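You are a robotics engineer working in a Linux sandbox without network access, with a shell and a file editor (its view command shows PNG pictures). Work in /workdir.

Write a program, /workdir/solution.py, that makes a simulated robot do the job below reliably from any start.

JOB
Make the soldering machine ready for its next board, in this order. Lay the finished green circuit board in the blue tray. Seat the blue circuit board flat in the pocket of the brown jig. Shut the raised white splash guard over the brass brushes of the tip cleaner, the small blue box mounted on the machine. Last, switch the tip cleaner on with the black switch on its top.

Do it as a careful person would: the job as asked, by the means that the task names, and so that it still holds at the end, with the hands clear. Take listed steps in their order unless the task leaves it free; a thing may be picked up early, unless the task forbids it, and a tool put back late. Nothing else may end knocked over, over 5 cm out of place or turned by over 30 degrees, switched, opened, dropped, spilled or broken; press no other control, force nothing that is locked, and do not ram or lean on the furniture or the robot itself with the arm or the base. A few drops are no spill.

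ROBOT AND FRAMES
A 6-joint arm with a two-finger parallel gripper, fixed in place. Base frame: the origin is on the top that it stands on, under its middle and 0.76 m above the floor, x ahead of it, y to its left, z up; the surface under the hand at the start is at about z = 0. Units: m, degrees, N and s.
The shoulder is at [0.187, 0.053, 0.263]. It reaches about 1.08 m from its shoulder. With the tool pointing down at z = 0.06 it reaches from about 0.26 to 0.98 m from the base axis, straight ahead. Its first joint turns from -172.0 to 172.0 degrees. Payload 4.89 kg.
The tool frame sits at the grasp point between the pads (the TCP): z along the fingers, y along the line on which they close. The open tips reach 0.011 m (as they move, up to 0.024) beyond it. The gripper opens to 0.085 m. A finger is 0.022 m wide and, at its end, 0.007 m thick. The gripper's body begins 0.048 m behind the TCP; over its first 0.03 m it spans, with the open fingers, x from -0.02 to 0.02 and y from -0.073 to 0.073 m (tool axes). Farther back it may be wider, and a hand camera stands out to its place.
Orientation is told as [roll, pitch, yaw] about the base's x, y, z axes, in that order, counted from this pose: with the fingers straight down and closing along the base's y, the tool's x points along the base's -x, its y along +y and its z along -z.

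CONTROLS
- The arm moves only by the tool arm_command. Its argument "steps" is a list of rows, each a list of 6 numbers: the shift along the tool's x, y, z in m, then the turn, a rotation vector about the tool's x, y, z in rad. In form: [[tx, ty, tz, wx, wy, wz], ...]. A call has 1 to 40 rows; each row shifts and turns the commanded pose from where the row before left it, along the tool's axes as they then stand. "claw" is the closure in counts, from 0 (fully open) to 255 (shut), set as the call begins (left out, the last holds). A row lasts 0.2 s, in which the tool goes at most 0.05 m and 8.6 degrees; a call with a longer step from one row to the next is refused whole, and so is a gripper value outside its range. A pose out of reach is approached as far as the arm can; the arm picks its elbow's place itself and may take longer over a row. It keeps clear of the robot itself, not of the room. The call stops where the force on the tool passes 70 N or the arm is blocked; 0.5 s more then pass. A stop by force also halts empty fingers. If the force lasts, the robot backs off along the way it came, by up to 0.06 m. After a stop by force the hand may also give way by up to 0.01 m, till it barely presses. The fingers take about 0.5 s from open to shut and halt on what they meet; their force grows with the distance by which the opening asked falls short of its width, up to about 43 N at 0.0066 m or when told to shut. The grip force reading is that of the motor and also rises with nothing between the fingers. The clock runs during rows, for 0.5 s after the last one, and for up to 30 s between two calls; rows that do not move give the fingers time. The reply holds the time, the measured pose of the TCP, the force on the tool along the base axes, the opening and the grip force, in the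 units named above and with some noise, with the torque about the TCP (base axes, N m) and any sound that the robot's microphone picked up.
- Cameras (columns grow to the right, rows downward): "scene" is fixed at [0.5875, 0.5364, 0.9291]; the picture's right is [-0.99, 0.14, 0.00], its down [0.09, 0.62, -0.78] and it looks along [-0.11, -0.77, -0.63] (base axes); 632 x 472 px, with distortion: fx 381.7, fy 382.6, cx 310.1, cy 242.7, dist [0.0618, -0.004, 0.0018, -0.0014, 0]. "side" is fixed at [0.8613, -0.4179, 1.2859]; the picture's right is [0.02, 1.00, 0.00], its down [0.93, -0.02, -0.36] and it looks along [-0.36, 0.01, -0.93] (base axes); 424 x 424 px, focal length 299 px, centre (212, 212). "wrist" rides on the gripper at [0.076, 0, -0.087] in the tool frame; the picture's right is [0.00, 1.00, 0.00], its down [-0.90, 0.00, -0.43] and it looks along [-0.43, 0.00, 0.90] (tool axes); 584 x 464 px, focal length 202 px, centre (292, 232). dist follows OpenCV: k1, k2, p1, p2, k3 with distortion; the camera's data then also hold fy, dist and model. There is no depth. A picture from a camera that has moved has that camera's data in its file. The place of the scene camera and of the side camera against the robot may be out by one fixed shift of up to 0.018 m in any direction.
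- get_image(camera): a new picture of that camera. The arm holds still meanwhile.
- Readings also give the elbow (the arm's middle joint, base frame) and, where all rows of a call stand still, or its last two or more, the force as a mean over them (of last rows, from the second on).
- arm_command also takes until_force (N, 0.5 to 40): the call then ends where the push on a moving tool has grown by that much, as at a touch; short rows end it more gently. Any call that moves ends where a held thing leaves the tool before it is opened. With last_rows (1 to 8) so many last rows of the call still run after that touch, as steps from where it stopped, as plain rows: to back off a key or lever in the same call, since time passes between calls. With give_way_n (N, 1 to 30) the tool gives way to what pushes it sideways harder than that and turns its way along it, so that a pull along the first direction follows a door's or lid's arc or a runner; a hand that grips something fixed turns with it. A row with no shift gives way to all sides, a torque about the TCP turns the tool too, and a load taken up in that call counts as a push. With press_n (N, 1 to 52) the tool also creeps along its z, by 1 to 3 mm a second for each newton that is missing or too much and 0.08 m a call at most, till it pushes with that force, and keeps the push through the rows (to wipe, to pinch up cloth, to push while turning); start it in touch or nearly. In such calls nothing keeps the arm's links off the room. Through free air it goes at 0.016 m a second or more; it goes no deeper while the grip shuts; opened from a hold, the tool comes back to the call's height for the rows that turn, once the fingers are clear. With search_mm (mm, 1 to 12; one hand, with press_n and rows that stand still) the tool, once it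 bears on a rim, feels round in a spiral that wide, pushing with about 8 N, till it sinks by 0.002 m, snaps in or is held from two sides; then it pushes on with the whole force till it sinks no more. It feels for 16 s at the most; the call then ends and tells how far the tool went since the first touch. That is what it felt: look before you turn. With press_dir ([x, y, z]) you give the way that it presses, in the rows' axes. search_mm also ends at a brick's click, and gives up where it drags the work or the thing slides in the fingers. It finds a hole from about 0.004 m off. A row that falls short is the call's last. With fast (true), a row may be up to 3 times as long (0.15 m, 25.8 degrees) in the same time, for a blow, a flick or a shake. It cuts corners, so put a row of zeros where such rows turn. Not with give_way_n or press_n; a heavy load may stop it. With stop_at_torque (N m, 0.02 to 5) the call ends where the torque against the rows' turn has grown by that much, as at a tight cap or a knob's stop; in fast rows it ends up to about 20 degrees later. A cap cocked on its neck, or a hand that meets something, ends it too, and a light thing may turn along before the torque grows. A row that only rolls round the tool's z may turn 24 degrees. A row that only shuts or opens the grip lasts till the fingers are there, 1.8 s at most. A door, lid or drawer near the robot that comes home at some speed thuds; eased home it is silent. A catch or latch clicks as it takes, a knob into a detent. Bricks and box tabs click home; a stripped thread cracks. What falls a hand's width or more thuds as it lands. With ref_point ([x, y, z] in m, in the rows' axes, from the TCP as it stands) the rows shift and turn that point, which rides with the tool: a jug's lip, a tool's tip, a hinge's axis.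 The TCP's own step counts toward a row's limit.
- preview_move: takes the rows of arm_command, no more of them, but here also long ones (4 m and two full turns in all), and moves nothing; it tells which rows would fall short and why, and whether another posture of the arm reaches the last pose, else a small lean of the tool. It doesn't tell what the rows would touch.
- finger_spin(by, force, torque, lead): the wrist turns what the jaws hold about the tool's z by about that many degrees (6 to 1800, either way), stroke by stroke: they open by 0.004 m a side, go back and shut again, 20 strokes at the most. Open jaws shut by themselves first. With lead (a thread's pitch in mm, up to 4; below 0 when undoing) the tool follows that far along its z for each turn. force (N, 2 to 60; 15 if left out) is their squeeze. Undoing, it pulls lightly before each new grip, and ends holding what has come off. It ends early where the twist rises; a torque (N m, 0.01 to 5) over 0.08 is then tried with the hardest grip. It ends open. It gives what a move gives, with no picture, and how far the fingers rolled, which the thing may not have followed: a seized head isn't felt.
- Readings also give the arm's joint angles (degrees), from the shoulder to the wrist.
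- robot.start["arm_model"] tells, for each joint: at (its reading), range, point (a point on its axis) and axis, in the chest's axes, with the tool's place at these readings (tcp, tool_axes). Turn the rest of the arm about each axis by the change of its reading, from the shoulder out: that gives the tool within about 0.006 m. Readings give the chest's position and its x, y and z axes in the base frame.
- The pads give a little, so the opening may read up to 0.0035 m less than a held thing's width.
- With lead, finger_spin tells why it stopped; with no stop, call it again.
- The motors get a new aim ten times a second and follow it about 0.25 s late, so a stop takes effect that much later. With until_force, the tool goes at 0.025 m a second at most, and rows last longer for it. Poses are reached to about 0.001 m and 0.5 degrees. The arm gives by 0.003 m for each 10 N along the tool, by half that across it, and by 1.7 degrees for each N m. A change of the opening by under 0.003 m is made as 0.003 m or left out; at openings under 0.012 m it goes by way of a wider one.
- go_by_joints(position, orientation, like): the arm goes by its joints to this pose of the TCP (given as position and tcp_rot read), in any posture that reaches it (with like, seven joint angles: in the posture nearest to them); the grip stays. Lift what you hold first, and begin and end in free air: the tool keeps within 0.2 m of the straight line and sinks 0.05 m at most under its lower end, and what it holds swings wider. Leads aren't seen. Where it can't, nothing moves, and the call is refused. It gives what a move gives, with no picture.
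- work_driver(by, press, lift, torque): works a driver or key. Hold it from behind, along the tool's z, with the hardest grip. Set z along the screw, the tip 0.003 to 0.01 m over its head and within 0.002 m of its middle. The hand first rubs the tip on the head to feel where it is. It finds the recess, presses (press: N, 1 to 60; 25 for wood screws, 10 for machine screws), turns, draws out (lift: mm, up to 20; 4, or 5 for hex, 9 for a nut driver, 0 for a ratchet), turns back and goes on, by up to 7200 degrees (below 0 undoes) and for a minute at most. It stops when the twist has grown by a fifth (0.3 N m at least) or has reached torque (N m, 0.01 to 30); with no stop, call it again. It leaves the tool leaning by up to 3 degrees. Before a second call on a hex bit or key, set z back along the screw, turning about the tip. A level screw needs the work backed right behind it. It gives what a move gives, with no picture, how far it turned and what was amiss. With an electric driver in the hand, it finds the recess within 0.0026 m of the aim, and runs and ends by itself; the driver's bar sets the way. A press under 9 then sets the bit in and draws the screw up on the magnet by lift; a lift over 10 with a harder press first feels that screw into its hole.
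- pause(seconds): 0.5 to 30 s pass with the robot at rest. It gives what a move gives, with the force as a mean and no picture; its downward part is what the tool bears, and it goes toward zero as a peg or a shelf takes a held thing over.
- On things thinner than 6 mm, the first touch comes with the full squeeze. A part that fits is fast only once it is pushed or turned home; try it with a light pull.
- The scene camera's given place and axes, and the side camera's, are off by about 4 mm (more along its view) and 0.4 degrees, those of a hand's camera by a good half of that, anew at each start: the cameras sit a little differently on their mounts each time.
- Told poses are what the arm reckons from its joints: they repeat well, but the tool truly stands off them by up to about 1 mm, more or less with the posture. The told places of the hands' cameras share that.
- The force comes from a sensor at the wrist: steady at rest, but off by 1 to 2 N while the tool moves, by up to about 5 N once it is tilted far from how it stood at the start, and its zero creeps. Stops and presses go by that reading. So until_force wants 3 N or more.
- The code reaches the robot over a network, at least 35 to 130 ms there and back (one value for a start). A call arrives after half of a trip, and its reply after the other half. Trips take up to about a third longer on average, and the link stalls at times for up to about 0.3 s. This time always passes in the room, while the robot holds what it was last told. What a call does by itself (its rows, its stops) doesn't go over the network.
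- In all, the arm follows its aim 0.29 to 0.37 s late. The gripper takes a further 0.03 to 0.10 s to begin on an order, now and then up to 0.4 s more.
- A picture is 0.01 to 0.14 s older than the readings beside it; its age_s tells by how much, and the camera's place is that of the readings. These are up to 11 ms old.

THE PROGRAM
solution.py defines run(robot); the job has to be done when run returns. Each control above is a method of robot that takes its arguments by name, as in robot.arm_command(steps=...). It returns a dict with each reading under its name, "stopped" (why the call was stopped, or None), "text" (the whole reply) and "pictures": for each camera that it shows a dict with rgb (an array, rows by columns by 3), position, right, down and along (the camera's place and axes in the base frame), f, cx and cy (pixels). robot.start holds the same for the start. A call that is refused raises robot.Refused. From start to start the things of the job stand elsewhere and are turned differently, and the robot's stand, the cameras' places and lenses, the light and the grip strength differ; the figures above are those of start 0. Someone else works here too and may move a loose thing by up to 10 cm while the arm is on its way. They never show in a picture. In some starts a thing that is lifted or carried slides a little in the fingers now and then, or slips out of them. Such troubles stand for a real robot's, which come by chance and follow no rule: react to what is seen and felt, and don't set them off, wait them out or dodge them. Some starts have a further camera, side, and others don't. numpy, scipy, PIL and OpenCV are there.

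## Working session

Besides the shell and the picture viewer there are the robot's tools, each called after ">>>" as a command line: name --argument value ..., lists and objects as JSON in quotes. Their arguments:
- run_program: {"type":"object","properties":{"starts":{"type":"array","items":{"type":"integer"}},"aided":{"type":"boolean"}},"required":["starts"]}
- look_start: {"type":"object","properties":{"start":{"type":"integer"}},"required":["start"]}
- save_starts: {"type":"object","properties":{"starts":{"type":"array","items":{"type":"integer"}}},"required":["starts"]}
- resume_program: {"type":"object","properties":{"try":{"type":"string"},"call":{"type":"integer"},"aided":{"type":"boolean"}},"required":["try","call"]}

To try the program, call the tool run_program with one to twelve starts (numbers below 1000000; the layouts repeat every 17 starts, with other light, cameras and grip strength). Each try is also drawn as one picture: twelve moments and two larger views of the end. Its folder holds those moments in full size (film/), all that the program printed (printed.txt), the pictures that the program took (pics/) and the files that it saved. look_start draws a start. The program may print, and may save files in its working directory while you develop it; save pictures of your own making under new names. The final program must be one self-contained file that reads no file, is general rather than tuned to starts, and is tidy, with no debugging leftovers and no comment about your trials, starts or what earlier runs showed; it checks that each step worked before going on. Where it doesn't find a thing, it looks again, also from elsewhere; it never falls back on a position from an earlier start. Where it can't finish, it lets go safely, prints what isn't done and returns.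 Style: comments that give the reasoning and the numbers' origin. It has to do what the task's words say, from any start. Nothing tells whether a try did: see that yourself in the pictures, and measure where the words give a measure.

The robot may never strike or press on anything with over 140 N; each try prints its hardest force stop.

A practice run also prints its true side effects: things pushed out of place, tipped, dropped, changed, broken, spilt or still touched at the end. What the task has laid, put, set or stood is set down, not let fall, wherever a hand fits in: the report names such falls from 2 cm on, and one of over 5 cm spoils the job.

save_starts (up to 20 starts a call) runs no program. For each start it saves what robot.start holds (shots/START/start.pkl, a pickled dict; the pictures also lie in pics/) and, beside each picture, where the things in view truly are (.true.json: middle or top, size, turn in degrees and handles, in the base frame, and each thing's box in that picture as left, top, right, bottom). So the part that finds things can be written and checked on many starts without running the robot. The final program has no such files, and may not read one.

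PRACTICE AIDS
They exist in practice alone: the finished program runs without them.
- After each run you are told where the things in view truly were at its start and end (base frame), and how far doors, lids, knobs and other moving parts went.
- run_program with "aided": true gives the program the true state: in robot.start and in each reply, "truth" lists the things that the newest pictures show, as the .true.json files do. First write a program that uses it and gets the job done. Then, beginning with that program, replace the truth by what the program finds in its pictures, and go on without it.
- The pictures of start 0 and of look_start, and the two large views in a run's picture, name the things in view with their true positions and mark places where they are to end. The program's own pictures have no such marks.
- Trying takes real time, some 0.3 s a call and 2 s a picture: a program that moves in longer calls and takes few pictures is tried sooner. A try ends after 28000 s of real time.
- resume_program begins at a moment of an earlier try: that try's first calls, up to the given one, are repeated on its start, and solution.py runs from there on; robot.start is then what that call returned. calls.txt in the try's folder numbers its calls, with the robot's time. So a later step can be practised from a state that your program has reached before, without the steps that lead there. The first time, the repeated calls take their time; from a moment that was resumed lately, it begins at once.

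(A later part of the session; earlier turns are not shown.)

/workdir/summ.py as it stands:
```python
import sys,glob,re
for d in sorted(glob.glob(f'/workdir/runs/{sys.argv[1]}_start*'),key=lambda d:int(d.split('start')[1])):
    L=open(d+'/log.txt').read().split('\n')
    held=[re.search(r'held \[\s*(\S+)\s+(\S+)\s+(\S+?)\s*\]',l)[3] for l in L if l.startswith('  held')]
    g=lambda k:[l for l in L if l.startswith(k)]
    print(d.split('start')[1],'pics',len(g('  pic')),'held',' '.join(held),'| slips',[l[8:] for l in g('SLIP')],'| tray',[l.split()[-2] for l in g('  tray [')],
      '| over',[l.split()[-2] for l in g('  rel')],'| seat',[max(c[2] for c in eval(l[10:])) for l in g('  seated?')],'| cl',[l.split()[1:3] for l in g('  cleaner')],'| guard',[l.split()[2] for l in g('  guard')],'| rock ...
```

>>> run_program --starts '[10,11,12,13,14,15,16,17,18,19]' --aided true

```text
start 10: the program ran to its end; ended at 182 s after 123 calls; force stops 0; side effects: none; picture: runs/016_start10/film.png
truly, at the start (base frame, m): circuit board middle [0.616, -0.054, 0.186], turned -54.0 degrees; blue board tray top [0.325, 0.1, 0.003], turned -135.0 degrees; circuit board middle [0.439, 0.506, 0.006], turned -67.0 degrees; jig pocket top [0.761, -0.104, 0.2], turned -135.0 degrees; splash guard middle [0.985, -0.188, 0.295], turned to 90.0 degrees (shut 0.0, open 105.0); tip cleaner switch middle [1.031, -0.118, 0.254], turned to -12.0 degrees (shut -12.0, open 12.0)
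truly, at the end (base frame, m): circuit board middle [0.387, 0.162, 0.009], turned -44.0 degrees; blue board tray top [0.325, 0.1, 0.003], turned -135.0 degrees; circuit board middle [0.761, -0.105, 0.206], turned -136.0 degrees; jig pocket top [0.761, -0.104, 0.2], turned -135.0 degrees; splash guard middle [0.959, -0.162, 0.253], turned to -0.0 degrees (shut 0.0, open 105.0); tip cleaner switch middle [1.03, -0.118, 0.254], turned to 12.0 degrees (shut -12.0, open 12.0); left brass roller brush middle [0.977, -0.132, 0.233], turned to 13783.8 degrees (shut 0.0, open 360.0); right brass roller brush middle [0.96, -0.149, 0.233], turned to 13783.8 degrees (shut 0.0, open 360.0); dross tray middle [0.963, -0.145, 0.202], turned -135.0 degrees; soldering iron middle [0.851, 0.039, 0.145], turned -135.0 degrees; board jig middle [0.761, -0.104, 0.196], turned -135.0 degrees; cleaner signal lead middle [1.123, -0.083, 0.097]; cleaner motor lead middle [1.143, -0.087, 0.102]; station cord middle [1.004, 0.083, 0.086]; soldering station middle [0.94, 0.209, 0.169], turned -135.0 degrees; sliding table middle [0.675, -0.108, 0.169], slid to 0.0 (shut 0.0, open 0.38)
truly, parts that move: splash guard turns from 0 (shut) to 105 (open) degrees: 90 at the start, -0 to 90 on the way, -0 at the end; tip cleaner switch turns from -12 (shut) to 12 (open) degrees: -12 at the start, -12 to 12 on the way, 12 at the end; right brass roller brush turns from 0 (shut) to 360 (open) degrees: 0 at the start, 0 to 13783.8 on the way, 13783.8 at the end; sliding table slides from 0 (shut) to 380 (open) mm: 0 at the start, 0 to 0 on the way, 0 at the end; left brass roller brush turns from 0 (shut) to 360 (open) degrees: 0 at the start, 0 to 13783.8 on the way, 13783.8 at the end; soldering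 station switch turns from -12 (shut) to 12 (open) degrees: -12 at the start, -12 to -12 on the way, -12 at the end; red emergency stop slides from 0 (shut) to 6 (open) mm: 0 at the start, 0 to 0 on the way, 0 at the end; white out button slides from 0 (shut) to 3 (open) mm: -0 at the start, -0 to -0 on the way, -0 at the end
Done: measure the machine.
Done: lay the green board in the blue tray.
Done: seat the blue board in the jig.
Done: shut the splash guard.
Done: switch the tip cleaner on.
Done: take the hand away.

start 11: the program ran to its end; ended at 174 s after 118 calls; force stops 0; side effects: none; picture: runs/016_start11/film.png
truly, at the start (base frame, m): circuit board middle [0.388, -0.454, 0.186], turned 139.0 degrees; blue board tray top [0.22, -0.235, 0.003], turned -180.0 degrees; circuit board middle [0.488, -0.102, 0.006], turned 7.0 degrees; jig pocket top [0.415, -0.612, 0.2], turned -180.0 degrees; splash guard middle [0.514, -0.829, 0.295], turned to 90.0 degrees (shut 0.0, open 105.0); tip cleaner switch middle [0.595, -0.812, 0.254], turned to -12.0 degrees (shut -12.0, open 12.0)
truly, at the end (base frame, m): circuit board middle [0.306, -0.235, 0.009], turned -90.0 degrees; blue board tray top [0.22, -0.235, 0.003], turned -180.0 degrees; circuit board middle [0.414, -0.612, 0.206], turned 0.0 degrees; jig pocket top [0.415, -0.612, 0.2], turned -180.0 degrees; splash guard middle [0.514, -0.793, 0.253], turned to -0.0 degrees (shut 0.0, open 105.0); tip cleaner switch middle [0.595, -0.812, 0.254], turned to 11.9 degrees (shut -12.0, open 12.0); left brass roller brush middle [0.548, -0.784, 0.233], turned to 13090.0 degrees (shut 0.0, open 360.0); right brass roller brush middle [0.524, -0.784, 0.233], turned to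 13090.0 degrees (shut 0.0, open 360.0); dross tray middle [0.529, -0.784, 0.202], turned -180.0 degrees; soldering iron middle [0.579, -0.574, 0.145], turned 180.0 degrees; board jig middle [0.415, -0.612, 0.196], turned -180.0 degrees; cleaner signal lead middle [0.686, -0.853, 0.097]; cleaner motor lead middle [0.697, -0.87, 0.102]; station cord middle [0.719, -0.652, 0.086]; soldering station middle [0.762, -0.517, 0.169], turned 180.0 degrees; sliding table middle [0.35, -0.553, 0.169], slid to 0.0 (shut 0.0, open 0.38)
truly, parts that move: splash guard turns from 0 (shut) to 105 (open) degrees: 90 at the start, -0 to 90 on the way, -0 at the end; tip cleaner switch turns from -12 (shut) to 12 (open) degrees: -12 at the start, -12 to 12 on the way, 11.9 at the end; right brass roller brush turns from 0 (shut) to 360 (open) degrees: 0 at the start, 0 to 13090 on the way, 13090 at the end; sliding table slides from 0 (shut) to 380 (open) mm: 0 at the start, 0 to 0 on the way, 0 at the end; left brass roller brush turns from 0 (shut) to 360 (open) degrees: 0 at the start, 0 to 13090 on the way, 13090 at the end; soldering station switch turns from -12 (shut) to 12 (open) degrees: -12 at the start, -12 to -12 on the way, -12 at the end; blue in button slides from 0 (shut) to 3 (open) mm: -0 at the start, -0 to -0 on the way, -0 at the end; red emergency stop slides from 0 (shut) to 6 (open) mm: 0 at the start, 0 to 0 on the way, 0 at the end
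Done: measure the machine.
Done: lay the green board in the blue tray.
Done: seat the blue board in the jig.
Done: shut the splash guard.
Done: switch the tip cleaner on.
Done: take the hand away.

start 12: the program ran to its end; ended at 201 s after 131 calls; force stops 0; side effects: none; picture: runs/016_start12/film.png
truly, at the start (base frame, m): circuit board middle [0.662, -0.1, 0.186], turned 166.0 degrees; blue board tray top [0.567, -0.305, 0.003], turned -45.0 degrees; circuit board middle [0.226, -0.358, 0.006], turned -148.0 degrees; jig pocket top [0.67, 0.125, 0.2], turned -45.0 degrees; splash guard middle [0.753, 0.349, 0.295], turned to 90.0 degrees (shut 0.0, open 105.0); tip cleaner switch middle [0.683, 0.394, 0.254], turned to -12.0 degrees (shut -12.0, open 12.0); soldering station switch middle [0.301, 0.178, 0.204], turned to -12.0 degrees (shut -12.0, open 12.0); board jig middle [0.67, 0.125, 0.196], turned -45.0 degrees; soldering station middle [0.356, 0.303, 0.169], turned -45.0 degrees; soldering iron middle [0.527, 0.214, 0.145], turned -45.0 degrees; sliding table middle [0.674, 0.038, 0.169], slid to 0.0 (shut 0.0, open 0.38)
truly, at the end (base frame, m): circuit board middle [0.566, -0.304, 0.009], turned -135.0 degrees; blue board tray top [0.567, -0.305, 0.003], turned -45.0 degrees; circuit board middle [0.67, 0.126, 0.206], turned -45.0 degrees; jig pocket top [0.67, 0.125, 0.2], turned -45.0 degrees; splash guard middle [0.727, 0.323, 0.253], turned to -0.0 degrees (shut 0.0, open 105.0); tip cleaner switch middle [0.684, 0.394, 0.254], turned to 12.0 degrees (shut -12.0, open 12.0); left brass roller brush middle [0.697, 0.341, 0.233], turned to 11433.7 degrees (shut 0.0, open 360.0); right brass roller brush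 middle [0.714, 0.324, 0.233], turned to 11433.7 degrees (shut 0.0, open 360.0); dross tray middle [0.711, 0.327, 0.202], turned -45.0 degrees; soldering iron middle [0.527, 0.214, 0.145], turned -45.0 degrees; board jig middle [0.67, 0.125, 0.196], turned -45.0 degrees; cleaner signal lead middle [0.649, 0.487, 0.097]; cleaner motor lead middle [0.653, 0.507, 0.102]; station cord middle [0.483, 0.368, 0.086]; soldering station middle [0.356, 0.303, 0.169], turned -45.0 degrees; sliding table middle [0.674, 0.038, 0.169], slid to 0.0 (shut 0.0, open 0.38)
truly, parts that move: splash guard turns from 0 (shut) to 105 (open) degrees: 90 at the start, -0 to 90 on the way, -0 at the end; tip cleaner switch turns from -12 (shut) to 12 (open) degrees: -12 at the start, -12 to 12 on the way, 12 at the end; soldering station switch turns from -12 (shut) to 12 (open) degrees: -12 at the start, -12 to -12 on the way, -12 at the end; sliding table slides from 0 (shut) to 380 (open) mm: 0 at the start, 0 to 0 on the way, 0 at the end; right brass roller brush turns from 0 (shut) to 360 (open) degrees: 0 at the start, 0 to 11433.7 on the way, 11433.7 at the end; left brass roller brush turns from 0 (shut) to 360 (open) degrees: 0 at the start, 0 to 11433.7 on the way, 11433.7 at the end; red emergency stop slides from 0 (shut) to 6 (open) mm: 0 at the start, 0 to 0 on the way, 0 at the end; green cycle button slides from 0 (shut) to 3 (open) mm: -0 at the start, -0 to -0 on the way, -0 at the end
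Done: measure the machine.
Done: lay the green board in the blue tray.
Done: seat the blue board in the jig.
Done: shut the splash guard.
Done: switch the tip cleaner on.
Done: take the hand away.

start 13: the program ran to its end; ended at 178 s after 113 calls; force stops 0; side effects: none; picture: runs/016_start13/film.png
truly, at the start (base frame, m): circuit board middle [0.694, -0.194, 0.186], turned -44.0 degrees; blue board tray top [0.346, 0.078, 0.003], turned -135.0 degrees; circuit board middle [0.606, 0.534, 0.006], turned 177.0 degrees; jig pocket top [0.761, -0.104, 0.2], turned -135.0 degrees; splash guard middle [0.985, -0.187, 0.295], turned to 90.0 degrees (shut 0.0, open 105.0)
truly, at the end (base frame, m): circuit board middle [0.409, 0.14, 0.009], turned -44.0 degrees; blue board tray top [0.346, 0.078, 0.003], turned -135.0 degrees; circuit board middle [0.761, -0.104, 0.206], turned 45.0 degrees; jig pocket top [0.761, -0.104, 0.2], turned -135.0 degrees; splash guard middle [0.959, -0.162, 0.253], turned to -0.0 degrees (shut 0.0, open 105.0); tip cleaner switch middle [1.03, -0.118, 0.254], turned to 11.9 degrees (shut -12.0, open 12.0); left brass roller brush middle [0.977, -0.132, 0.233], turned to 12933.3 degrees (shut 0.0, open 360.0); right brass roller brush middle [0.96, -0.149, 0.233], turned to 12933.3 degrees (shut 0.0, open 360.0); dross tray middle [0.963, -0.145, 0.202], turned -135.0 degrees; soldering iron middle [0.851, 0.039, 0.145], turned -135.0 degrees; board jig middle [0.761, -0.104, 0.196], turned -135.0 degrees; cleaner signal lead middle [1.123, -0.083, 0.097]; cleaner motor lead middle [1.143, -0.087, 0.102]; station cord middle [1.004, 0.083, 0.086]; soldering station middle [0.94, 0.209, 0.169],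 turned -135.0 degrees; sliding table middle [0.675, -0.108, 0.169], slid to 0.0 (shut 0.0, open 0.38)
truly, parts that move: splash guard turns from 0 (shut) to 105 (open) degrees: 90 at the start, -0 to 90 on the way, -0 at the end; sliding table slides from 0 (shut) to 380 (open) mm: 0 at the start, 0 to 0 on the way, 0 at the end; right brass roller brush turns from 0 (shut) to 360 (open) degrees: 0 at the start, 0 to 12933.3 on the way, 12933.3 at the end; left brass roller brush turns from 0 (shut) to 360 (open) degrees: 0 at the start, 0 to 12933.3 on the way, 12933.3 at the end; soldering station switch turns from -12 (shut) to 12 (open) degrees: -12 at the start, -12 to -12 on the way, -12 at the end; white out button slides from 0 (shut) to 3 (open) mm: -0 at the start, -0 to -0 on the way, -0 at the end; tip cleaner switch turns from -12 (shut) to 12 (open) degrees: -12 at the start, -12 to 11.9 on the way, 11.9 at the end; yellow reset button slides from 0 (shut) to 3 (open) mm: -0 at the start, -0 to -0 on the way, -0 at the end
Done: measure the machine.
Done: lay the green board in the blue tray.
Done: seat the blue board in the jig.
Done: shut the splash guard.
Done: switch the tip cleaner on.
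Done: take the hand away.

start 14: the program ran to its end; ended at 209 s after 130 calls; force stops 0; side effects: none; picture: runs/016_start14/film.png
truly, at the start (base frame, m): circuit board middle [0.61, -0.141, 0.186], turned -171.0 degrees; blue board tray top [0.401, 0.069, 0.003], turned -135.0 degrees; circuit board middle [0.61, 0.602, 0.006], turned 177.0 degrees; jig pocket top [0.761, -0.104, 0.2], turned -135.0 degrees; splash guard middle [0.985, -0.187, 0.295], turned to 90.0 degrees (shut 0.0, open 105.0); tip cleaner switch middle [1.031, -0.118, 0.254], turned to -12.0 degrees (shut -12.0, open 12.0)
truly, at the end (base frame, m): circuit board middle [0.4, 0.068, 0.009], turned -45.0 degrees; blue board tray top [0.401, 0.069, 0.003], turned -135.0 degrees; circuit board middle [0.762, -0.104, 0.206], turned 46.0 degrees; jig pocket top [0.761, -0.104, 0.2], turned -135.0 degrees; splash guard middle [0.959, -0.162, 0.253], turned to -0.0 degrees (shut 0.0, open 105.0); tip cleaner switch middle [1.03, -0.118, 0.254], turned to 12.0 degrees (shut -12.0, open 12.0); left brass roller brush middle [0.977, -0.132, 0.233], turned to 14231.4 degrees (shut 0.0, open 360.0); right brass roller brush middle [0.96, -0.149, 0.233], turned to 14231.4 degrees (shut 0.0, open 360.0); dross tray middle [0.963, -0.145, 0.202], turned -135.0 degrees; soldering iron middle [0.851, 0.039, 0.145], turned -135.0 degrees; board jig middle [0.761, -0.104, 0.196], turned -135.0 degrees; cleaner signal lead middle [1.123, -0.083, 0.097]; cleaner motor lead middle [1.143, -0.087, 0.102]; station cord middle [1.004, 0.083, 0.086]; soldering station middle [0.94, 0.209, 0.169], turned -135.0 degrees; sliding table middle [0.675, -0.108, 0.169], slid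 to 0.0 (shut 0.0, open 0.38)
truly, parts that move: splash guard turns from 0 (shut) to 105 (open) degrees: 90 at the start, -0 to 90 on the way, -0 at the end; tip cleaner switch turns from -12 (shut) to 12 (open) degrees: -12 at the start, -12 to 12 on the way, 12 at the end; sliding table slides from 0 (shut) to 380 (open) mm: 0 at the start, 0 to 0 on the way, 0 at the end; right brass roller brush turns from 0 (shut) to 360 (open) degrees: 0 at the start, 0 to 14231.4 on the way, 14231.4 at the end; left brass roller brush turns from 0 (shut) to 360 (open) degrees: 0 at the start, 0 to 14231.4 on the way, 14231.4 at the end; soldering station switch turns from -12 (shut) to 12 (open) degrees: -12 at the start, -12 to -12 on the way, -12 at the end; red emergency stop slides from 0 (shut) to 6 (open) mm: 0 at the start, 0 to 0 on the way, 0 at the end; green cycle button slides from 0 (shut) to 3 (open) mm: -0 at the start, -0 to -0 on the way, -0 at the end
Done: measure the machine.
Done: lay the green board in the blue tray.
Done: seat the blue board in the jig.
Done: shut the splash guard.
Done: switch the tip cleaner on.
Done: take the hand away.

start 15: the program ran to its end; ended at 194 s after 130 calls; force stops 0; side effects: none; picture: runs/016_start15/film.png
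truly, at the start (base frame, m): circuit board middle [0.688, -0.192, 0.186], turned 147.0 degrees; blue board tray top [0.293, 0.132, 0.003], turned -135.0 degrees; circuit board middle [0.367, 0.441, 0.006], turned -82.0 degrees; jig pocket top [0.761, -0.104, 0.2], turned -135.0 degrees; splash guard middle [0.985, -0.188, 0.295], turned to 90.0 degrees (shut 0.0, open 105.0); tip cleaner switch middle [1.031, -0.118, 0.254], turned to -12.0 degrees (shut -12.0, open 12.0)
truly, at the end (base frame, m): circuit board middle [0.357, 0.195, 0.009], turned 135.0 degrees; circuit board middle [0.762, -0.104, 0.206], turned -135.0 degrees; jig pocket top [0.761, -0.104, 0.2], turned -135.0 degrees; splash guard middle [0.959, -0.162, 0.253], turned to -0.0 degrees (shut 0.0, open 105.0); tip cleaner switch middle [1.03, -0.118, 0.254], turned to 11.9 degrees (shut -12.0, open 12.0); left brass roller brush middle [0.977, -0.132, 0.233], turned to 12731.9 degrees (shut 0.0, open 360.0); right brass roller brush middle [0.96, -0.149, 0.233], turned to 12731.9 degrees (shut 0.0, open 360.0); dross tray middle [0.963, -0.145, 0.202], turned -135.0 degrees; soldering iron middle [0.851, 0.039, 0.145], turned -135.0 degrees; board jig middle [0.761, -0.104, 0.196], turned -135.0 degrees; cleaner signal lead middle [1.123, -0.083, 0.097]; cleaner motor lead middle [1.143, -0.087, 0.102]; station cord middle [1.004, 0.083, 0.086]; soldering station middle [0.94, 0.209, 0.169], turned -135.0 degrees; sliding table middle [0.675, -0.108, 0.169], slid to 0.0 (shut 0.0, open 0.38); controller cord middle [0.999, 0.054, 0.026]
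truly, parts that move: splash guard turns from 0 (shut) to 105 (open) degrees: 90 at the start, -0 to 90 on the way, -0 at the end; tip cleaner switch turns from -12 (shut) to 12 (open) degrees: -12 at the start, -12 to 11.9 on the way, 11.9 at the end; sliding table slides from 0 (shut) to 380 (open) mm: 0 at the start, 0 to 0 on the way, 0 at the end; right brass roller brush turns from 0 (shut) to 360 (open) degrees: 0 at the start, 0 to 12731.9 on the way, 12731.9 at the end; left brass roller brush turns from 0 (shut) to 360 (open) degrees: 0 at the start, 0 to 12731.9 on the way, 12731.9 at the end; red emergency stop slides from 0 (shut) to 6 (open) mm: 0 at the start, 0 to 0 on the way, 0 at the end; green cycle button slides from 0 (shut) to 3 (open) mm: -0 at the start, -0 to -0 on the way, -0 at the end; blue in button slides from 0 (shut) to 3 (open) mm: -0 at the start, -0 to -0 on the way, -0 at the end
Done: measure the machine.
Done: lay the green board in the blue tray.
Done: seat the blue board in the jig.
Done: shut the splash guard.
Done: switch the tip cleaner on.
Done: take the hand away.

start 16: the program ran to its end; ended at 75 s after 53 calls; force stops 0; side effects: none; picture: runs/016_start16/film.png
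truly, at the start (base frame, m): circuit board middle [0.382, -0.495, 0.186], turned -85.0 degrees; blue board tray top [0.3, -0.157, 0.003], turned -180.0 degrees; circuit board middle [0.837, -0.023, 0.006], turned -73.0 degrees; jig pocket top [0.465, -0.612, 0.2], turned -180.0 degrees; splash guard middle [0.564, -0.829, 0.295], turned to 90.0 degrees (shut 0.0, open 105.0); tip cleaner switch middle [0.645, -0.812, 0.254], turned to -12.0 degrees (shut -12.0, open 12.0)
truly, at the end (base frame, m): circuit board middle [0.39, -0.159, 0.009], turned -91.0 degrees; blue board tray top [0.3, -0.157, 0.003], turned 180.0 degrees; circuit board middle [0.837, -0.023, 0.006], turned -73.0 degrees; jig pocket top [0.465, -0.612, 0.2], turned -180.0 degrees; splash guard middle [0.564, -0.829, 0.295], turned to 90.0 degrees (shut 0.0, open 105.0); tip cleaner switch middle [0.645, -0.812, 0.254], turned to -12.0 degrees (shut -12.0, open 12.0); green cycle button middle [0.362, -0.394, 0.084], slid to -0.0 (shut 0.0, open 0.003); blue in button middle [0.387, -0.394, 0.084], slid to -0.0 (shut 0.0, open 0.003); blue board tray middle [0.3, -0.157, 0.006], turned 180.0 degrees; yellow reset button middle [0.361, -0.394, 0.052], slid to -0.0 (shut 0.0, open 0.003); white out button middle [0.387, -0.394, 0.052], slid to -0.0 (shut 0.0, open 0.003)
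truly, parts that move: splash guard turns from 0 (shut) to 105 (open) degrees: 90 at the start, 90 to 90 on the way, 90 at the end; tip cleaner switch turns from -12 (shut) to 12 (open) degrees: -12 at the start, -12 to -12 on the way, -12 at the end; sliding table slides from 0 (shut) to 380 (open) mm: 0 at the start, 0 to 0 on the way, 0 at the end; right brass roller brush turns from 0 (shut) to 360 (open) degrees: 0 at the start, 0 to 0 on the way, 0 at the end; left brass roller brush turns from 0 (shut) to 360 (open) degrees: 0 at the start, 0 to 0 on the way, 0 at the end; red emergency stop slides from 0 (shut) to 6 (open) mm: 0 at the start, 0 to 0 on the way, 0 at the end; green cycle button slides from 0 (shut) to 3 (open) mm: -0 at the start, -0 to -0 on the way, -0 at the end; blue in button slides from 0 (shut) to 3 (open) mm: -0 at the start, -0 to -0 on the way, -0 at the end
Done: measure the machine.
Stopped: the hand met something on its way. Not done: lay the green board in the blue tray; seat the blue board in the jig; shut the splash guard; switch the tip cleaner on; take the hand away.

start 17: the program ran to its end; ended at 178 s after 118 calls; force stops 0; side effects: none; picture: runs/016_start17/film.png
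truly, at the start (base frame, m): circuit board middle [0.475, -0.456, 0.186], turned -94.0 degrees; blue board tray top [0.3, -0.178, 0.003], turned -180.0 degrees; circuit board middle [0.719, 0.035, 0.006], turned 75.0 degrees; jig pocket top [0.465, -0.612, 0.2], turned -180.0 degrees; splash guard middle [0.564, -0.829, 0.295], turned to 90.0 degrees (shut 0.0, open 105.0); tip cleaner switch middle [0.645, -0.812, 0.254], turned to -12.0 degrees (shut -12.0, open 12.0)
truly, at the end (base frame, m): circuit board middle [0.388, -0.178, 0.009], turned -90.0 degrees; blue board tray top [0.3, -0.178, 0.003], turned -180.0 degrees; circuit board middle [0.464, -0.612, 0.206], turned 1.0 degrees; jig pocket top [0.465, -0.612, 0.2], turned 180.0 degrees; splash guard middle [0.564, -0.793, 0.253], turned to -0.0 degrees (shut 0.0, open 105.0); tip cleaner switch middle [0.645, -0.812, 0.254], turned to 12.0 degrees (shut -12.0, open 12.0); left brass roller brush middle [0.598, -0.784, 0.233], turned to 13336.1 degrees (shut 0.0, open 360.0); right brass roller brush middle [0.574, -0.784, 0.233], turned to 13336.1 degrees (shut 0.0, open 360.0); dross tray middle [0.579, -0.784, 0.202], turned -180.0 degrees; soldering iron middle [0.629, -0.574, 0.145], turned 180.0 degrees; board jig middle [0.465, -0.612, 0.196], turned 180.0 degrees; cleaner signal lead middle [0.736, -0.853, 0.097]; cleaner motor lead middle [0.747, -0.87, 0.102]; station cord middle [0.769, -0.652, 0.086]; soldering station middle [0.812, -0.517, 0.169], turned 180.0 degrees; sliding table middle [0.4, -0.553, 0.169], slid to 0.0 (shut 0.0, open 0.38)
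truly, parts that move: splash guard turns from 0 (shut) to 105 (open) degrees: 90 at the start, -0 to 90 on the way, -0 at the end; tip cleaner switch turns from -12 (shut) to 12 (open) degrees: -12 at the start, -12 to 12 on the way, 12 at the end; sliding table slides from 0 (shut) to 380 (open) mm: 0 at the start, 0 to 0 on the way, 0 at the end; right brass roller brush turns from 0 (shut) to 360 (open) degrees: 0 at the start, 0 to 13336.1 on the way, 13336.1 at the end; left brass roller brush turns from 0 (shut) to 360 (open) degrees: 0 at the start, 0 to 13336.1 on the way, 13336.1 at the end; green cycle button slides from 0 (shut) to 3 (open) mm: -0 at the start, -0 to -0 on the way, -0 at the end; blue in button slides from 0 (shut) to 3 (open) mm: -0 at the start, -0 to -0 on the way, -0 at the end; yellow reset button slides from 0 (shut) to 3 (open) mm: -0 at the start, -0 to -0 on the way, -0 at the end
Done: measure the machine.
Done: lay the green board in the blue tray.
Done: seat the blue board in the jig.
Done: shut the splash guard.
Done: switch the tip cleaner on.
Done: take the hand away.

start 18: the program ran to its end; ended at 302 s after 205 calls; force stops 0; side effects: none; picture: runs/016_start18/film.png
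truly, at the start (base frame, m): circuit board middle [0.619, -0.023, 0.186], turned -163.0 degrees; blue board tray top [0.334, 0.09, 0.003], turned -135.0 degrees; circuit board middle [0.517, 0.525, 0.006], turned -69.0 degrees; jig pocket top [0.761, -0.104, 0.2], turned -135.0 degrees; splash guard middle [0.985, -0.187, 0.295], turned to 90.0 degrees (shut 0.0, open 105.0); sliding table middle [0.675, -0.108, 0.169], slid to 0.0 (shut 0.0, open 0.38); board jig middle [0.761, -0.104, 0.196], turned -135.0 degrees
truly, at the end (base frame, m): circuit board middle [0.394, 0.15, 0.009], turned -44.0 degrees; blue board tray top [0.334, 0.09, 0.003], turned -135.0 degrees; circuit board middle [0.762, -0.104, 0.206], turned -135.0 degrees; jig pocket top [0.761, -0.104, 0.2], turned -135.0 degrees; splash guard middle [0.959, -0.162, 0.253], turned to -0.0 degrees (shut 0.0, open 105.0); tip cleaner switch middle [1.03, -0.118, 0.254], turned to 12.0 degrees (shut -12.0, open 12.0); left brass roller brush middle [0.977, -0.132, 0.233], turned to 12463.3 degrees (shut 0.0, open 360.0); right brass roller brush middle [0.96, -0.149, 0.233], turned to 12463.3 degrees (shut 0.0, open 360.0); dross tray middle [0.963, -0.145, 0.202], turned -135.0 degrees; soldering iron middle [0.851, 0.039, 0.145], turned -135.0 degrees; board jig middle [0.761, -0.104, 0.196], turned -135.0 degrees; cleaner signal lead middle [1.123, -0.083, 0.097]; cleaner motor lead middle [1.143, -0.087, 0.102]; station cord middle [1.004, 0.083, 0.086]; soldering station middle [0.94, 0.209, 0.169], turned -135.0 degrees; sliding table middle [0.675, -0.108, 0.169], slid to 0.0 (shut 0.0, open 0.38)
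truly, parts that move: splash guard turns from 0 (shut) to 105 (open) degrees: 90 at the start, -0 to 90 on the way, -0 at the end; sliding table slides from 0 (shut) to 380 (open) mm: 0 at the start, 0 to 0 on the way, 0 at the end; right brass roller brush turns from 0 (shut) to 360 (open) degrees: 0 at the start, 0 to 12463.3 on the way, 12463.3 at the end; left brass roller brush turns from 0 (shut) to 360 (open) degrees: 0 at the start, 0 to 12463.3 on the way, 12463.3 at the end; soldering station switch turns from -12 (shut) to 12 (open) degrees: -12 at the start, -12 to -12 on the way, -12 at the end; tip cleaner switch turns from -12 (shut) to 12 (open) degrees: -12 at the start, -12 to 12 on the way, 12 at the end; red emergency stop slides from 0 (shut) to 6 (open) mm: 0 at the start, 0 to 0 on the way, 0 at the end; green cycle button slides from 0 (shut) to 3 (open) mm: -0 at the start, -0 to -0 on the way, -0 at the end
Done: measure the machine.
Done: lay the green board in the blue tray.
Done: seat the blue board in the jig.
Done: shut the splash guard.
Done: switch the tip cleaner on.
Done: take the hand away.

start 19: the program ran to its end; ended at 183 s after 118 calls; force stops 0; side effects: none; picture: runs/016_start19/film.png
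truly, at the start (base frame, m): circuit board middle [0.704, -0.252, 0.186], turned -40.0 degrees; blue board tray top [0.321, 0.103, 0.003], turned -135.0 degrees; circuit board middle [0.341, 0.361, 0.006], turned -95.0 degrees; jig pocket top [0.761, -0.104, 0.2], turned -135.0 degrees; splash guard middle [0.985, -0.187, 0.295], turned to 90.0 degrees (shut 0.0, open 105.0); tip cleaner switch middle [1.031, -0.118, 0.254], turned to -12.0 degrees (shut -12.0, open 12.0)
truly, at the end (base frame, m): circuit board middle [0.382, 0.164, 0.009], turned -45.0 degrees; blue board tray top [0.321, 0.103, 0.003], turned -135.0 degrees; circuit board middle [0.762, -0.104, 0.206], turned -135.0 degrees; jig pocket top [0.761, -0.104, 0.2], turned -135.0 degrees; splash guard middle [0.959, -0.162, 0.253], turned to -0.0 degrees (shut 0.0, open 105.0); tip cleaner switch middle [1.03, -0.118, 0.254], turned to 12.0 degrees (shut -12.0, open 12.0); left brass roller brush middle [0.977, -0.132, 0.233], turned to 14253.8 degrees (shut 0.0, open 360.0); right brass roller brush middle [0.96, -0.149, 0.233], turned to 14253.8 degrees (shut 0.0, open 360.0); dross tray middle [0.963, -0.145, 0.202], turned -135.0 degrees; soldering iron middle [0.851, 0.039, 0.145], turned -135.0 degrees; board jig middle [0.761, -0.104, 0.196], turned -135.0 degrees; cleaner signal lead middle [1.123, -0.083, 0.097]; cleaner motor lead middle [1.143, -0.087, 0.102]; station cord middle [1.004, 0.083, 0.086]; soldering station middle [0.94, 0.209, 0.169], turned -135.0 degrees; sliding table middle [0.675, -0.108, 0.169], slid to 0.0 (shut 0.0, open 0.38)
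truly, parts that move: splash guard turns from 0 (shut) to 105 (open) degrees: 90 at the start, -0 to 90 on the way, -0 at the end; tip cleaner switch turns from -12 (shut) to 12 (open) degrees: -12 at the start, -12 to 12 on the way, 12 at the end; sliding table slides from 0 (shut) to 380 (open) mm: 0 at the start, 0 to 0 on the way, 0 at the end; right brass roller brush turns from 0 (shut) to 360 (open) degrees: 0 at the start, 0 to 14253.8 on the way, 14253.8 at the end; left brass roller brush turns from 0 (shut) to 360 (open) degrees: 0 at the start, 0 to 14253.8 on the way, 14253.8 at the end; white out button slides from 0 (shut) to 3 (open) mm: -0 at the start, -0 to -0 on the way, -0 at the end; red emergency stop slides from 0 (shut) to 6 (open) mm: 0 at the start, 0 to 0 on the way, 0 at the end; feed controller switch turns from -12 (shut) to 12 (open) degrees: 12 at the start, 12 to 12 on the way, 12 at the end
Done: measure the machine.
Done: lay the green board in the blue tray.
Done: seat the blue board in the jig.
Done: shut the splash guard.
Done: switch the tip cleaner on.
Done: take the hand away.
```

```bash
cd /workdir; python summ.py 016
```

```text
10 pics 36 held 8. 7.1 6.7 7.1 6.7 | slips [] | tray ['0.96'] | over ['0.19', '-0.36', '-0.51', '-0.52'] | seat [-0.3] | cl [['0.9', '0.98']] | guard ['0.0029'] | rock ['0.95 [-0.8 -0.6 -0. ]', '0.94 [-3.  -0.8 -0. ]']
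11 pics 35 held 11.5 7.2 7.3 7.1 | slips [] | tray ['1.0'] | over ['1.14', '-0.26', '-0.73'] | seat [-1.2] | cl [['0.91', '0.86']] | guard ['0.0025'] | rock ['0.91 [-1.2 -2.  -0. ]', '0.89 [-3.4 -2.2 -0. ]']
12 pics 37 held 9.4 13.1 13. | slips ['[-0.018  0.569 -0.162]'] | tray ['0.85'] | over ['2.7', '-0.68'] | seat [-0.2] | cl [['0.91', '0.91']] | guard ['0.0027'] | rock ['0.91 [-1.2 -1.  -0. ]', '0.9 [-3.4 -1.  -0. ]']
13 pics 34 held 5.5 11.7 12. | slips [] | tray ['1.0'] | over ['0.06', '-0.77'] | seat [-0.5] | cl [['0.92', '0.87']] | guard ['0.0027'] | rock ['0.92 [-1.4 -1.6 -0. ]', '0.93 [-3.6 -1.6 -0. ]']
14 pics 38 held 5.7 5.3 5.4 5.8 | slips [] | tray ['1.0'] | over ['0.95', '0.35', '-0.69'] | seat [-0.8] | cl [['0.92', '0.87']] | guard ['0.0012'] | rock ['0.93 [-1.8 -1.8 -0. ]', '0.93 [-3.6 -1.6 -0. ]']
15 pics 38 held 5.5 5.5 5.9 6.3 | slips [] | tray ['1.0'] | over ['1.93', '-0.14', '-0.68'] | seat [-0.7] | cl [['0.92', '0.82']] | guard ['0.0027'] | rock ['0.9 [-0.6 -1.4 -0. ]', '0.91 [-2.6 -1.4 -0. ]']
16 pics 19 held  | slips [] | tray ['1.0'] | over [] | seat [] | cl [] | guard [] | rock []
17 pics 35 held 6.2 6.1 6.2 5.6 | slips [] | tray ['1.0'] | over ['1.5', '0.67', '-0.9'] | seat [-0.9] | cl [['0.89', '0.79']] | guard ['0.003'] | rock ['0.96 [-0.6 -1.6 -0. ]', '0.94 [-3.  -1.8 -0. ]']
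18 pics 54 held 10.4 6.9 6.8 6.6 | slips ['[-0.075  0.436  0.033]', '[-0.    -0.001  0.034]'] | tray ['0.99'] | over ['-0.54', '-0.58', '-0.61'] | seat [-0.8] | cl [['0.91', '0.86']] | guard ['0.0024'] | rock ['0.93 [-0.8 -1.6 -0. ]', '0.93 [-3.  -1.6 -0. ]']
19 pics 35 held 12. 11.5 11.4 11.2 | slips [] | tray ['1.0'] | over ['1.07', '-0.33', '-0.67'] | seat [-0.7] | cl [['0.9', '0.96']] | guard ['0.002'] | rock ['0.96 [ 0. -1.  0.]', '0.93 [-2.6 -1.  -0. ]']
```

```bash
cd /workdir && ls && wc -l src/*.py && cat runs/016_start16/log.txt | cut -c1-220 | tail -60
```

```text
ba.py
build.py
cl12.npy
dev
m2.py
m3.py
m4.py
mont.py
pics
plot.py
q0.npy
q12.npy
runs
shots
solution.py
src
st.py
start0
summ.py
t_coarse.py
t_fit.py
t_mask.py
t_r2.py
t_ring.py
tools.py
truth.py
v
vis.py
   65 src/a_head.py
   61 src/b_things.py
  211 src/c_vision.py
  125 src/d_arm.py
  560 src/e_job.py
   11 src/x1.py
   11 src/z_debug.py
 1044 total
  pic 1 scene t=0.0
  pic 2 wrist t=1.2
  pic 3 side t=1.2
   move [ 0.4995 -0.5726  0.4389] [-0.2, -0.1, 33.8] err [-0.  -0.4 -1.1] [ 0.2 -0.1  0.1]  [0.1, 0.1, -0.3] 0.0852 [] 6.5
  pic 4 wrist t=7.6
  spot jig 0.85 [ 0.467 -0.612  0.212]
    fit [ 0.468  -0.6121  0.2137] -0.0 1.0
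   move [ 0.4822 -0.5853  0.3718] [0.3, -0.2, 61.8] err [ 0.   0.4 -0.2] [-0.3 -0.2 -0. ]  [0.4, 0.3, 0.1] 0.0852 [] 10.2
  pic 5 wrist t=11.2
   move [ 0.4958 -0.6234  0.2917] [-0.3, -0.1, -21.4] err [-0.1 -0.3 -0.3] [ 0.3 -0.1 -0.1]  [-0.2, -0.1, 0.4] 0.0852 [] 15.4
  pic 6 wrist t=16.4
   move [ 0.4601 -0.6409  0.2915] [0.0, -0.1, -104.6] err [-0.2  0.2 -0.5] [-0.  -0.1 -0.3]  [0.1, 0.3, -0.4] 0.0852 [] 20.6
  pic 7 wrist t=21.7
   move [ 0.4388 -0.6081  0.292 ] [0.1, -0.1, 171.9] err [ 0.5 -0.3  0. ] [-0.1 -0.1 -0.1]  [0.3, 0.1, -0.3] 0.0852 [] 25.8
  pic 8 wrist t=26.9
  survey [ 0.4647 -0.6135  0.212 ] -0.47 0.94 [ 0.2 -1.2 -1.9  6.2 -1.1  9.1  1.7]
  pic 9 scene t=26.9
  pic 10 wrist t=28.4
  pic 11 side t=28.4
   move [ 0.3626 -0.2021  0.3204] [-0.1, 0.1, -117.2] err [1.4 0.4 0.4] [0.1 0.1 0.4]  [0.3, 0.2, 0.3] 0.0852 [] 33.0
  pic 12 wrist t=34.0
  spot blue tray 0.9 [ 0.302 -0.157  0.012]
    fit [ 0.3013 -0.1575  0.0137] -0.5 0.81
  pic 13 scene t=34.0
  pic 14 wrist t=35.3
  pic 15 side t=35.3
   move [ 0.3491 -0.515   0.4202] [-0.2, 0.3, -146.5] err [ 0.6 -0.1 -0.3] [0.2 0.3 0.1]  [0.2, -0.1, -0.4] 0.0852 [] 39.3
  pic 16 wrist t=40.4
  spot green board 0.86 [ 0.383 -0.496  0.19 ]
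    fit [ 0.3823 -0.4974  0.1881] 94.5 0.91
   grip 8 0.0852 0.0 []
   move [ 0.3629 -0.4994  0.2646] [0.2, 0.1, 4.3] err [ 0.5 -0.4  1.2] [-0.2  0.1  0.2]  [0.0, 0.0, 0.1] 0.0852 [] 47.8
  pic 17 wrist t=48.9
  board 0.83 0.97 [ 0.3827 -0.4971  0.1889] (array([ 0.3825, -0.4971,  0.1902]), array([ 0.19, -0.27, 94.62]))
   move [ 0.3623 -0.4985  0.2554] [-0.3, 0.0, 4.7] err [-0.3  0.2  0. ] [ 0.3 -0.  -0.1]  [0.1, 0.6, 0.1] 0.0852 [] 49.9
   move [ 0.3625 -0.4989  0.2121] [-0.3, 0.0, 4.7] err [-0.1 -0.2 -0.3] [ 0.3 -0.  -0.1]  [0.0, 0.3, 0.1] 0.0852 [] 52.4
  pic 18 wrist t=53.5
  board 0.77 0.97 [ 0.3832 -0.4973  0.189 ] (array([ 0.3826, -0.4974,  0.1898]), array([ 0.25, -0.23, 94.65]))
   move [ 0.3626 -0.499   0.1955] [0.1, -0.3, 4.7] err [-0.  -0.3  0.1] [-0.1 -0.3 -0.1]  [0.1, -0.1, 0.1] 0.0852 [] 56.1
   grip 75 0.072 33.0 []
   move [ 0.3624 -0.4987  0.22  ] [0.1, -0.3, 4.7] err [-0.2  0.1 -0.4] [-0.1 -0.1 -0.1]  [-0.3, 0.0, -0.6] 0.072 [] 58.9
   move [ 0.3684 -0.1583  0.0805] [0.1, -0.1, -0.6] err [ 0.3 -0.1  0.8] [0.  0.2 0.2]  [0.1, -0.1, -0.1] 0.072 [] 63.1
  pic 19 wrist t=64.2
  board 0.37 0.0 [ 0.3724 -0.1585  0.074 ] None
  tray [ 0.3013 -0.1582  0.012 ] -0.45 1.0 0.087
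   move [ 0.3687 -0.159   0.0408] [0.1, 0.0, -0.5] err [ 0.6 -0.2  7.1] [0.  0.3 0.2] stopped in row 10: the force on the tool changed by as much  [0.3, -0.1, -0.3] 0.072 [] 67.0
   move [ 0.3689 -0.1588  0.04  ] [0.1, 0.0, -0.5] err [ 0.2  0.2 40. ] [0. 0. 0.] stopped in row 3: the force on the tool changed by as much a [0.2, 0.5, -0.5] 0.072 [] 68.1
   grip 20 0.0788 0.1 []
   move [ 0.3691 -0.1589  0.0522] [0.1, -0.1, -0.5] err [ 0.2 -0.1  0.2] [ 0.  -0.1 -0. ]  [0.1, 0.4, -0.2] 0.0788 [] 71.0
   move [ 0.3685 -0.1592  0.1028] [0.1, -0.1, -0.5] err [-0.5 -0.4  0.7] [ 0. -0. -0.]  [0.2, 0.3, -0.2] 0.0848 [] 72.3
   move [ 0.3677 -0.1582  0.4205] [0.0, -0.1, -0.5] err [-1.   0.8  0.5] [ 0.1 -0.  -0. ]  [0.2, 0.3, -0.4] 0.0848 [] 74.6
```

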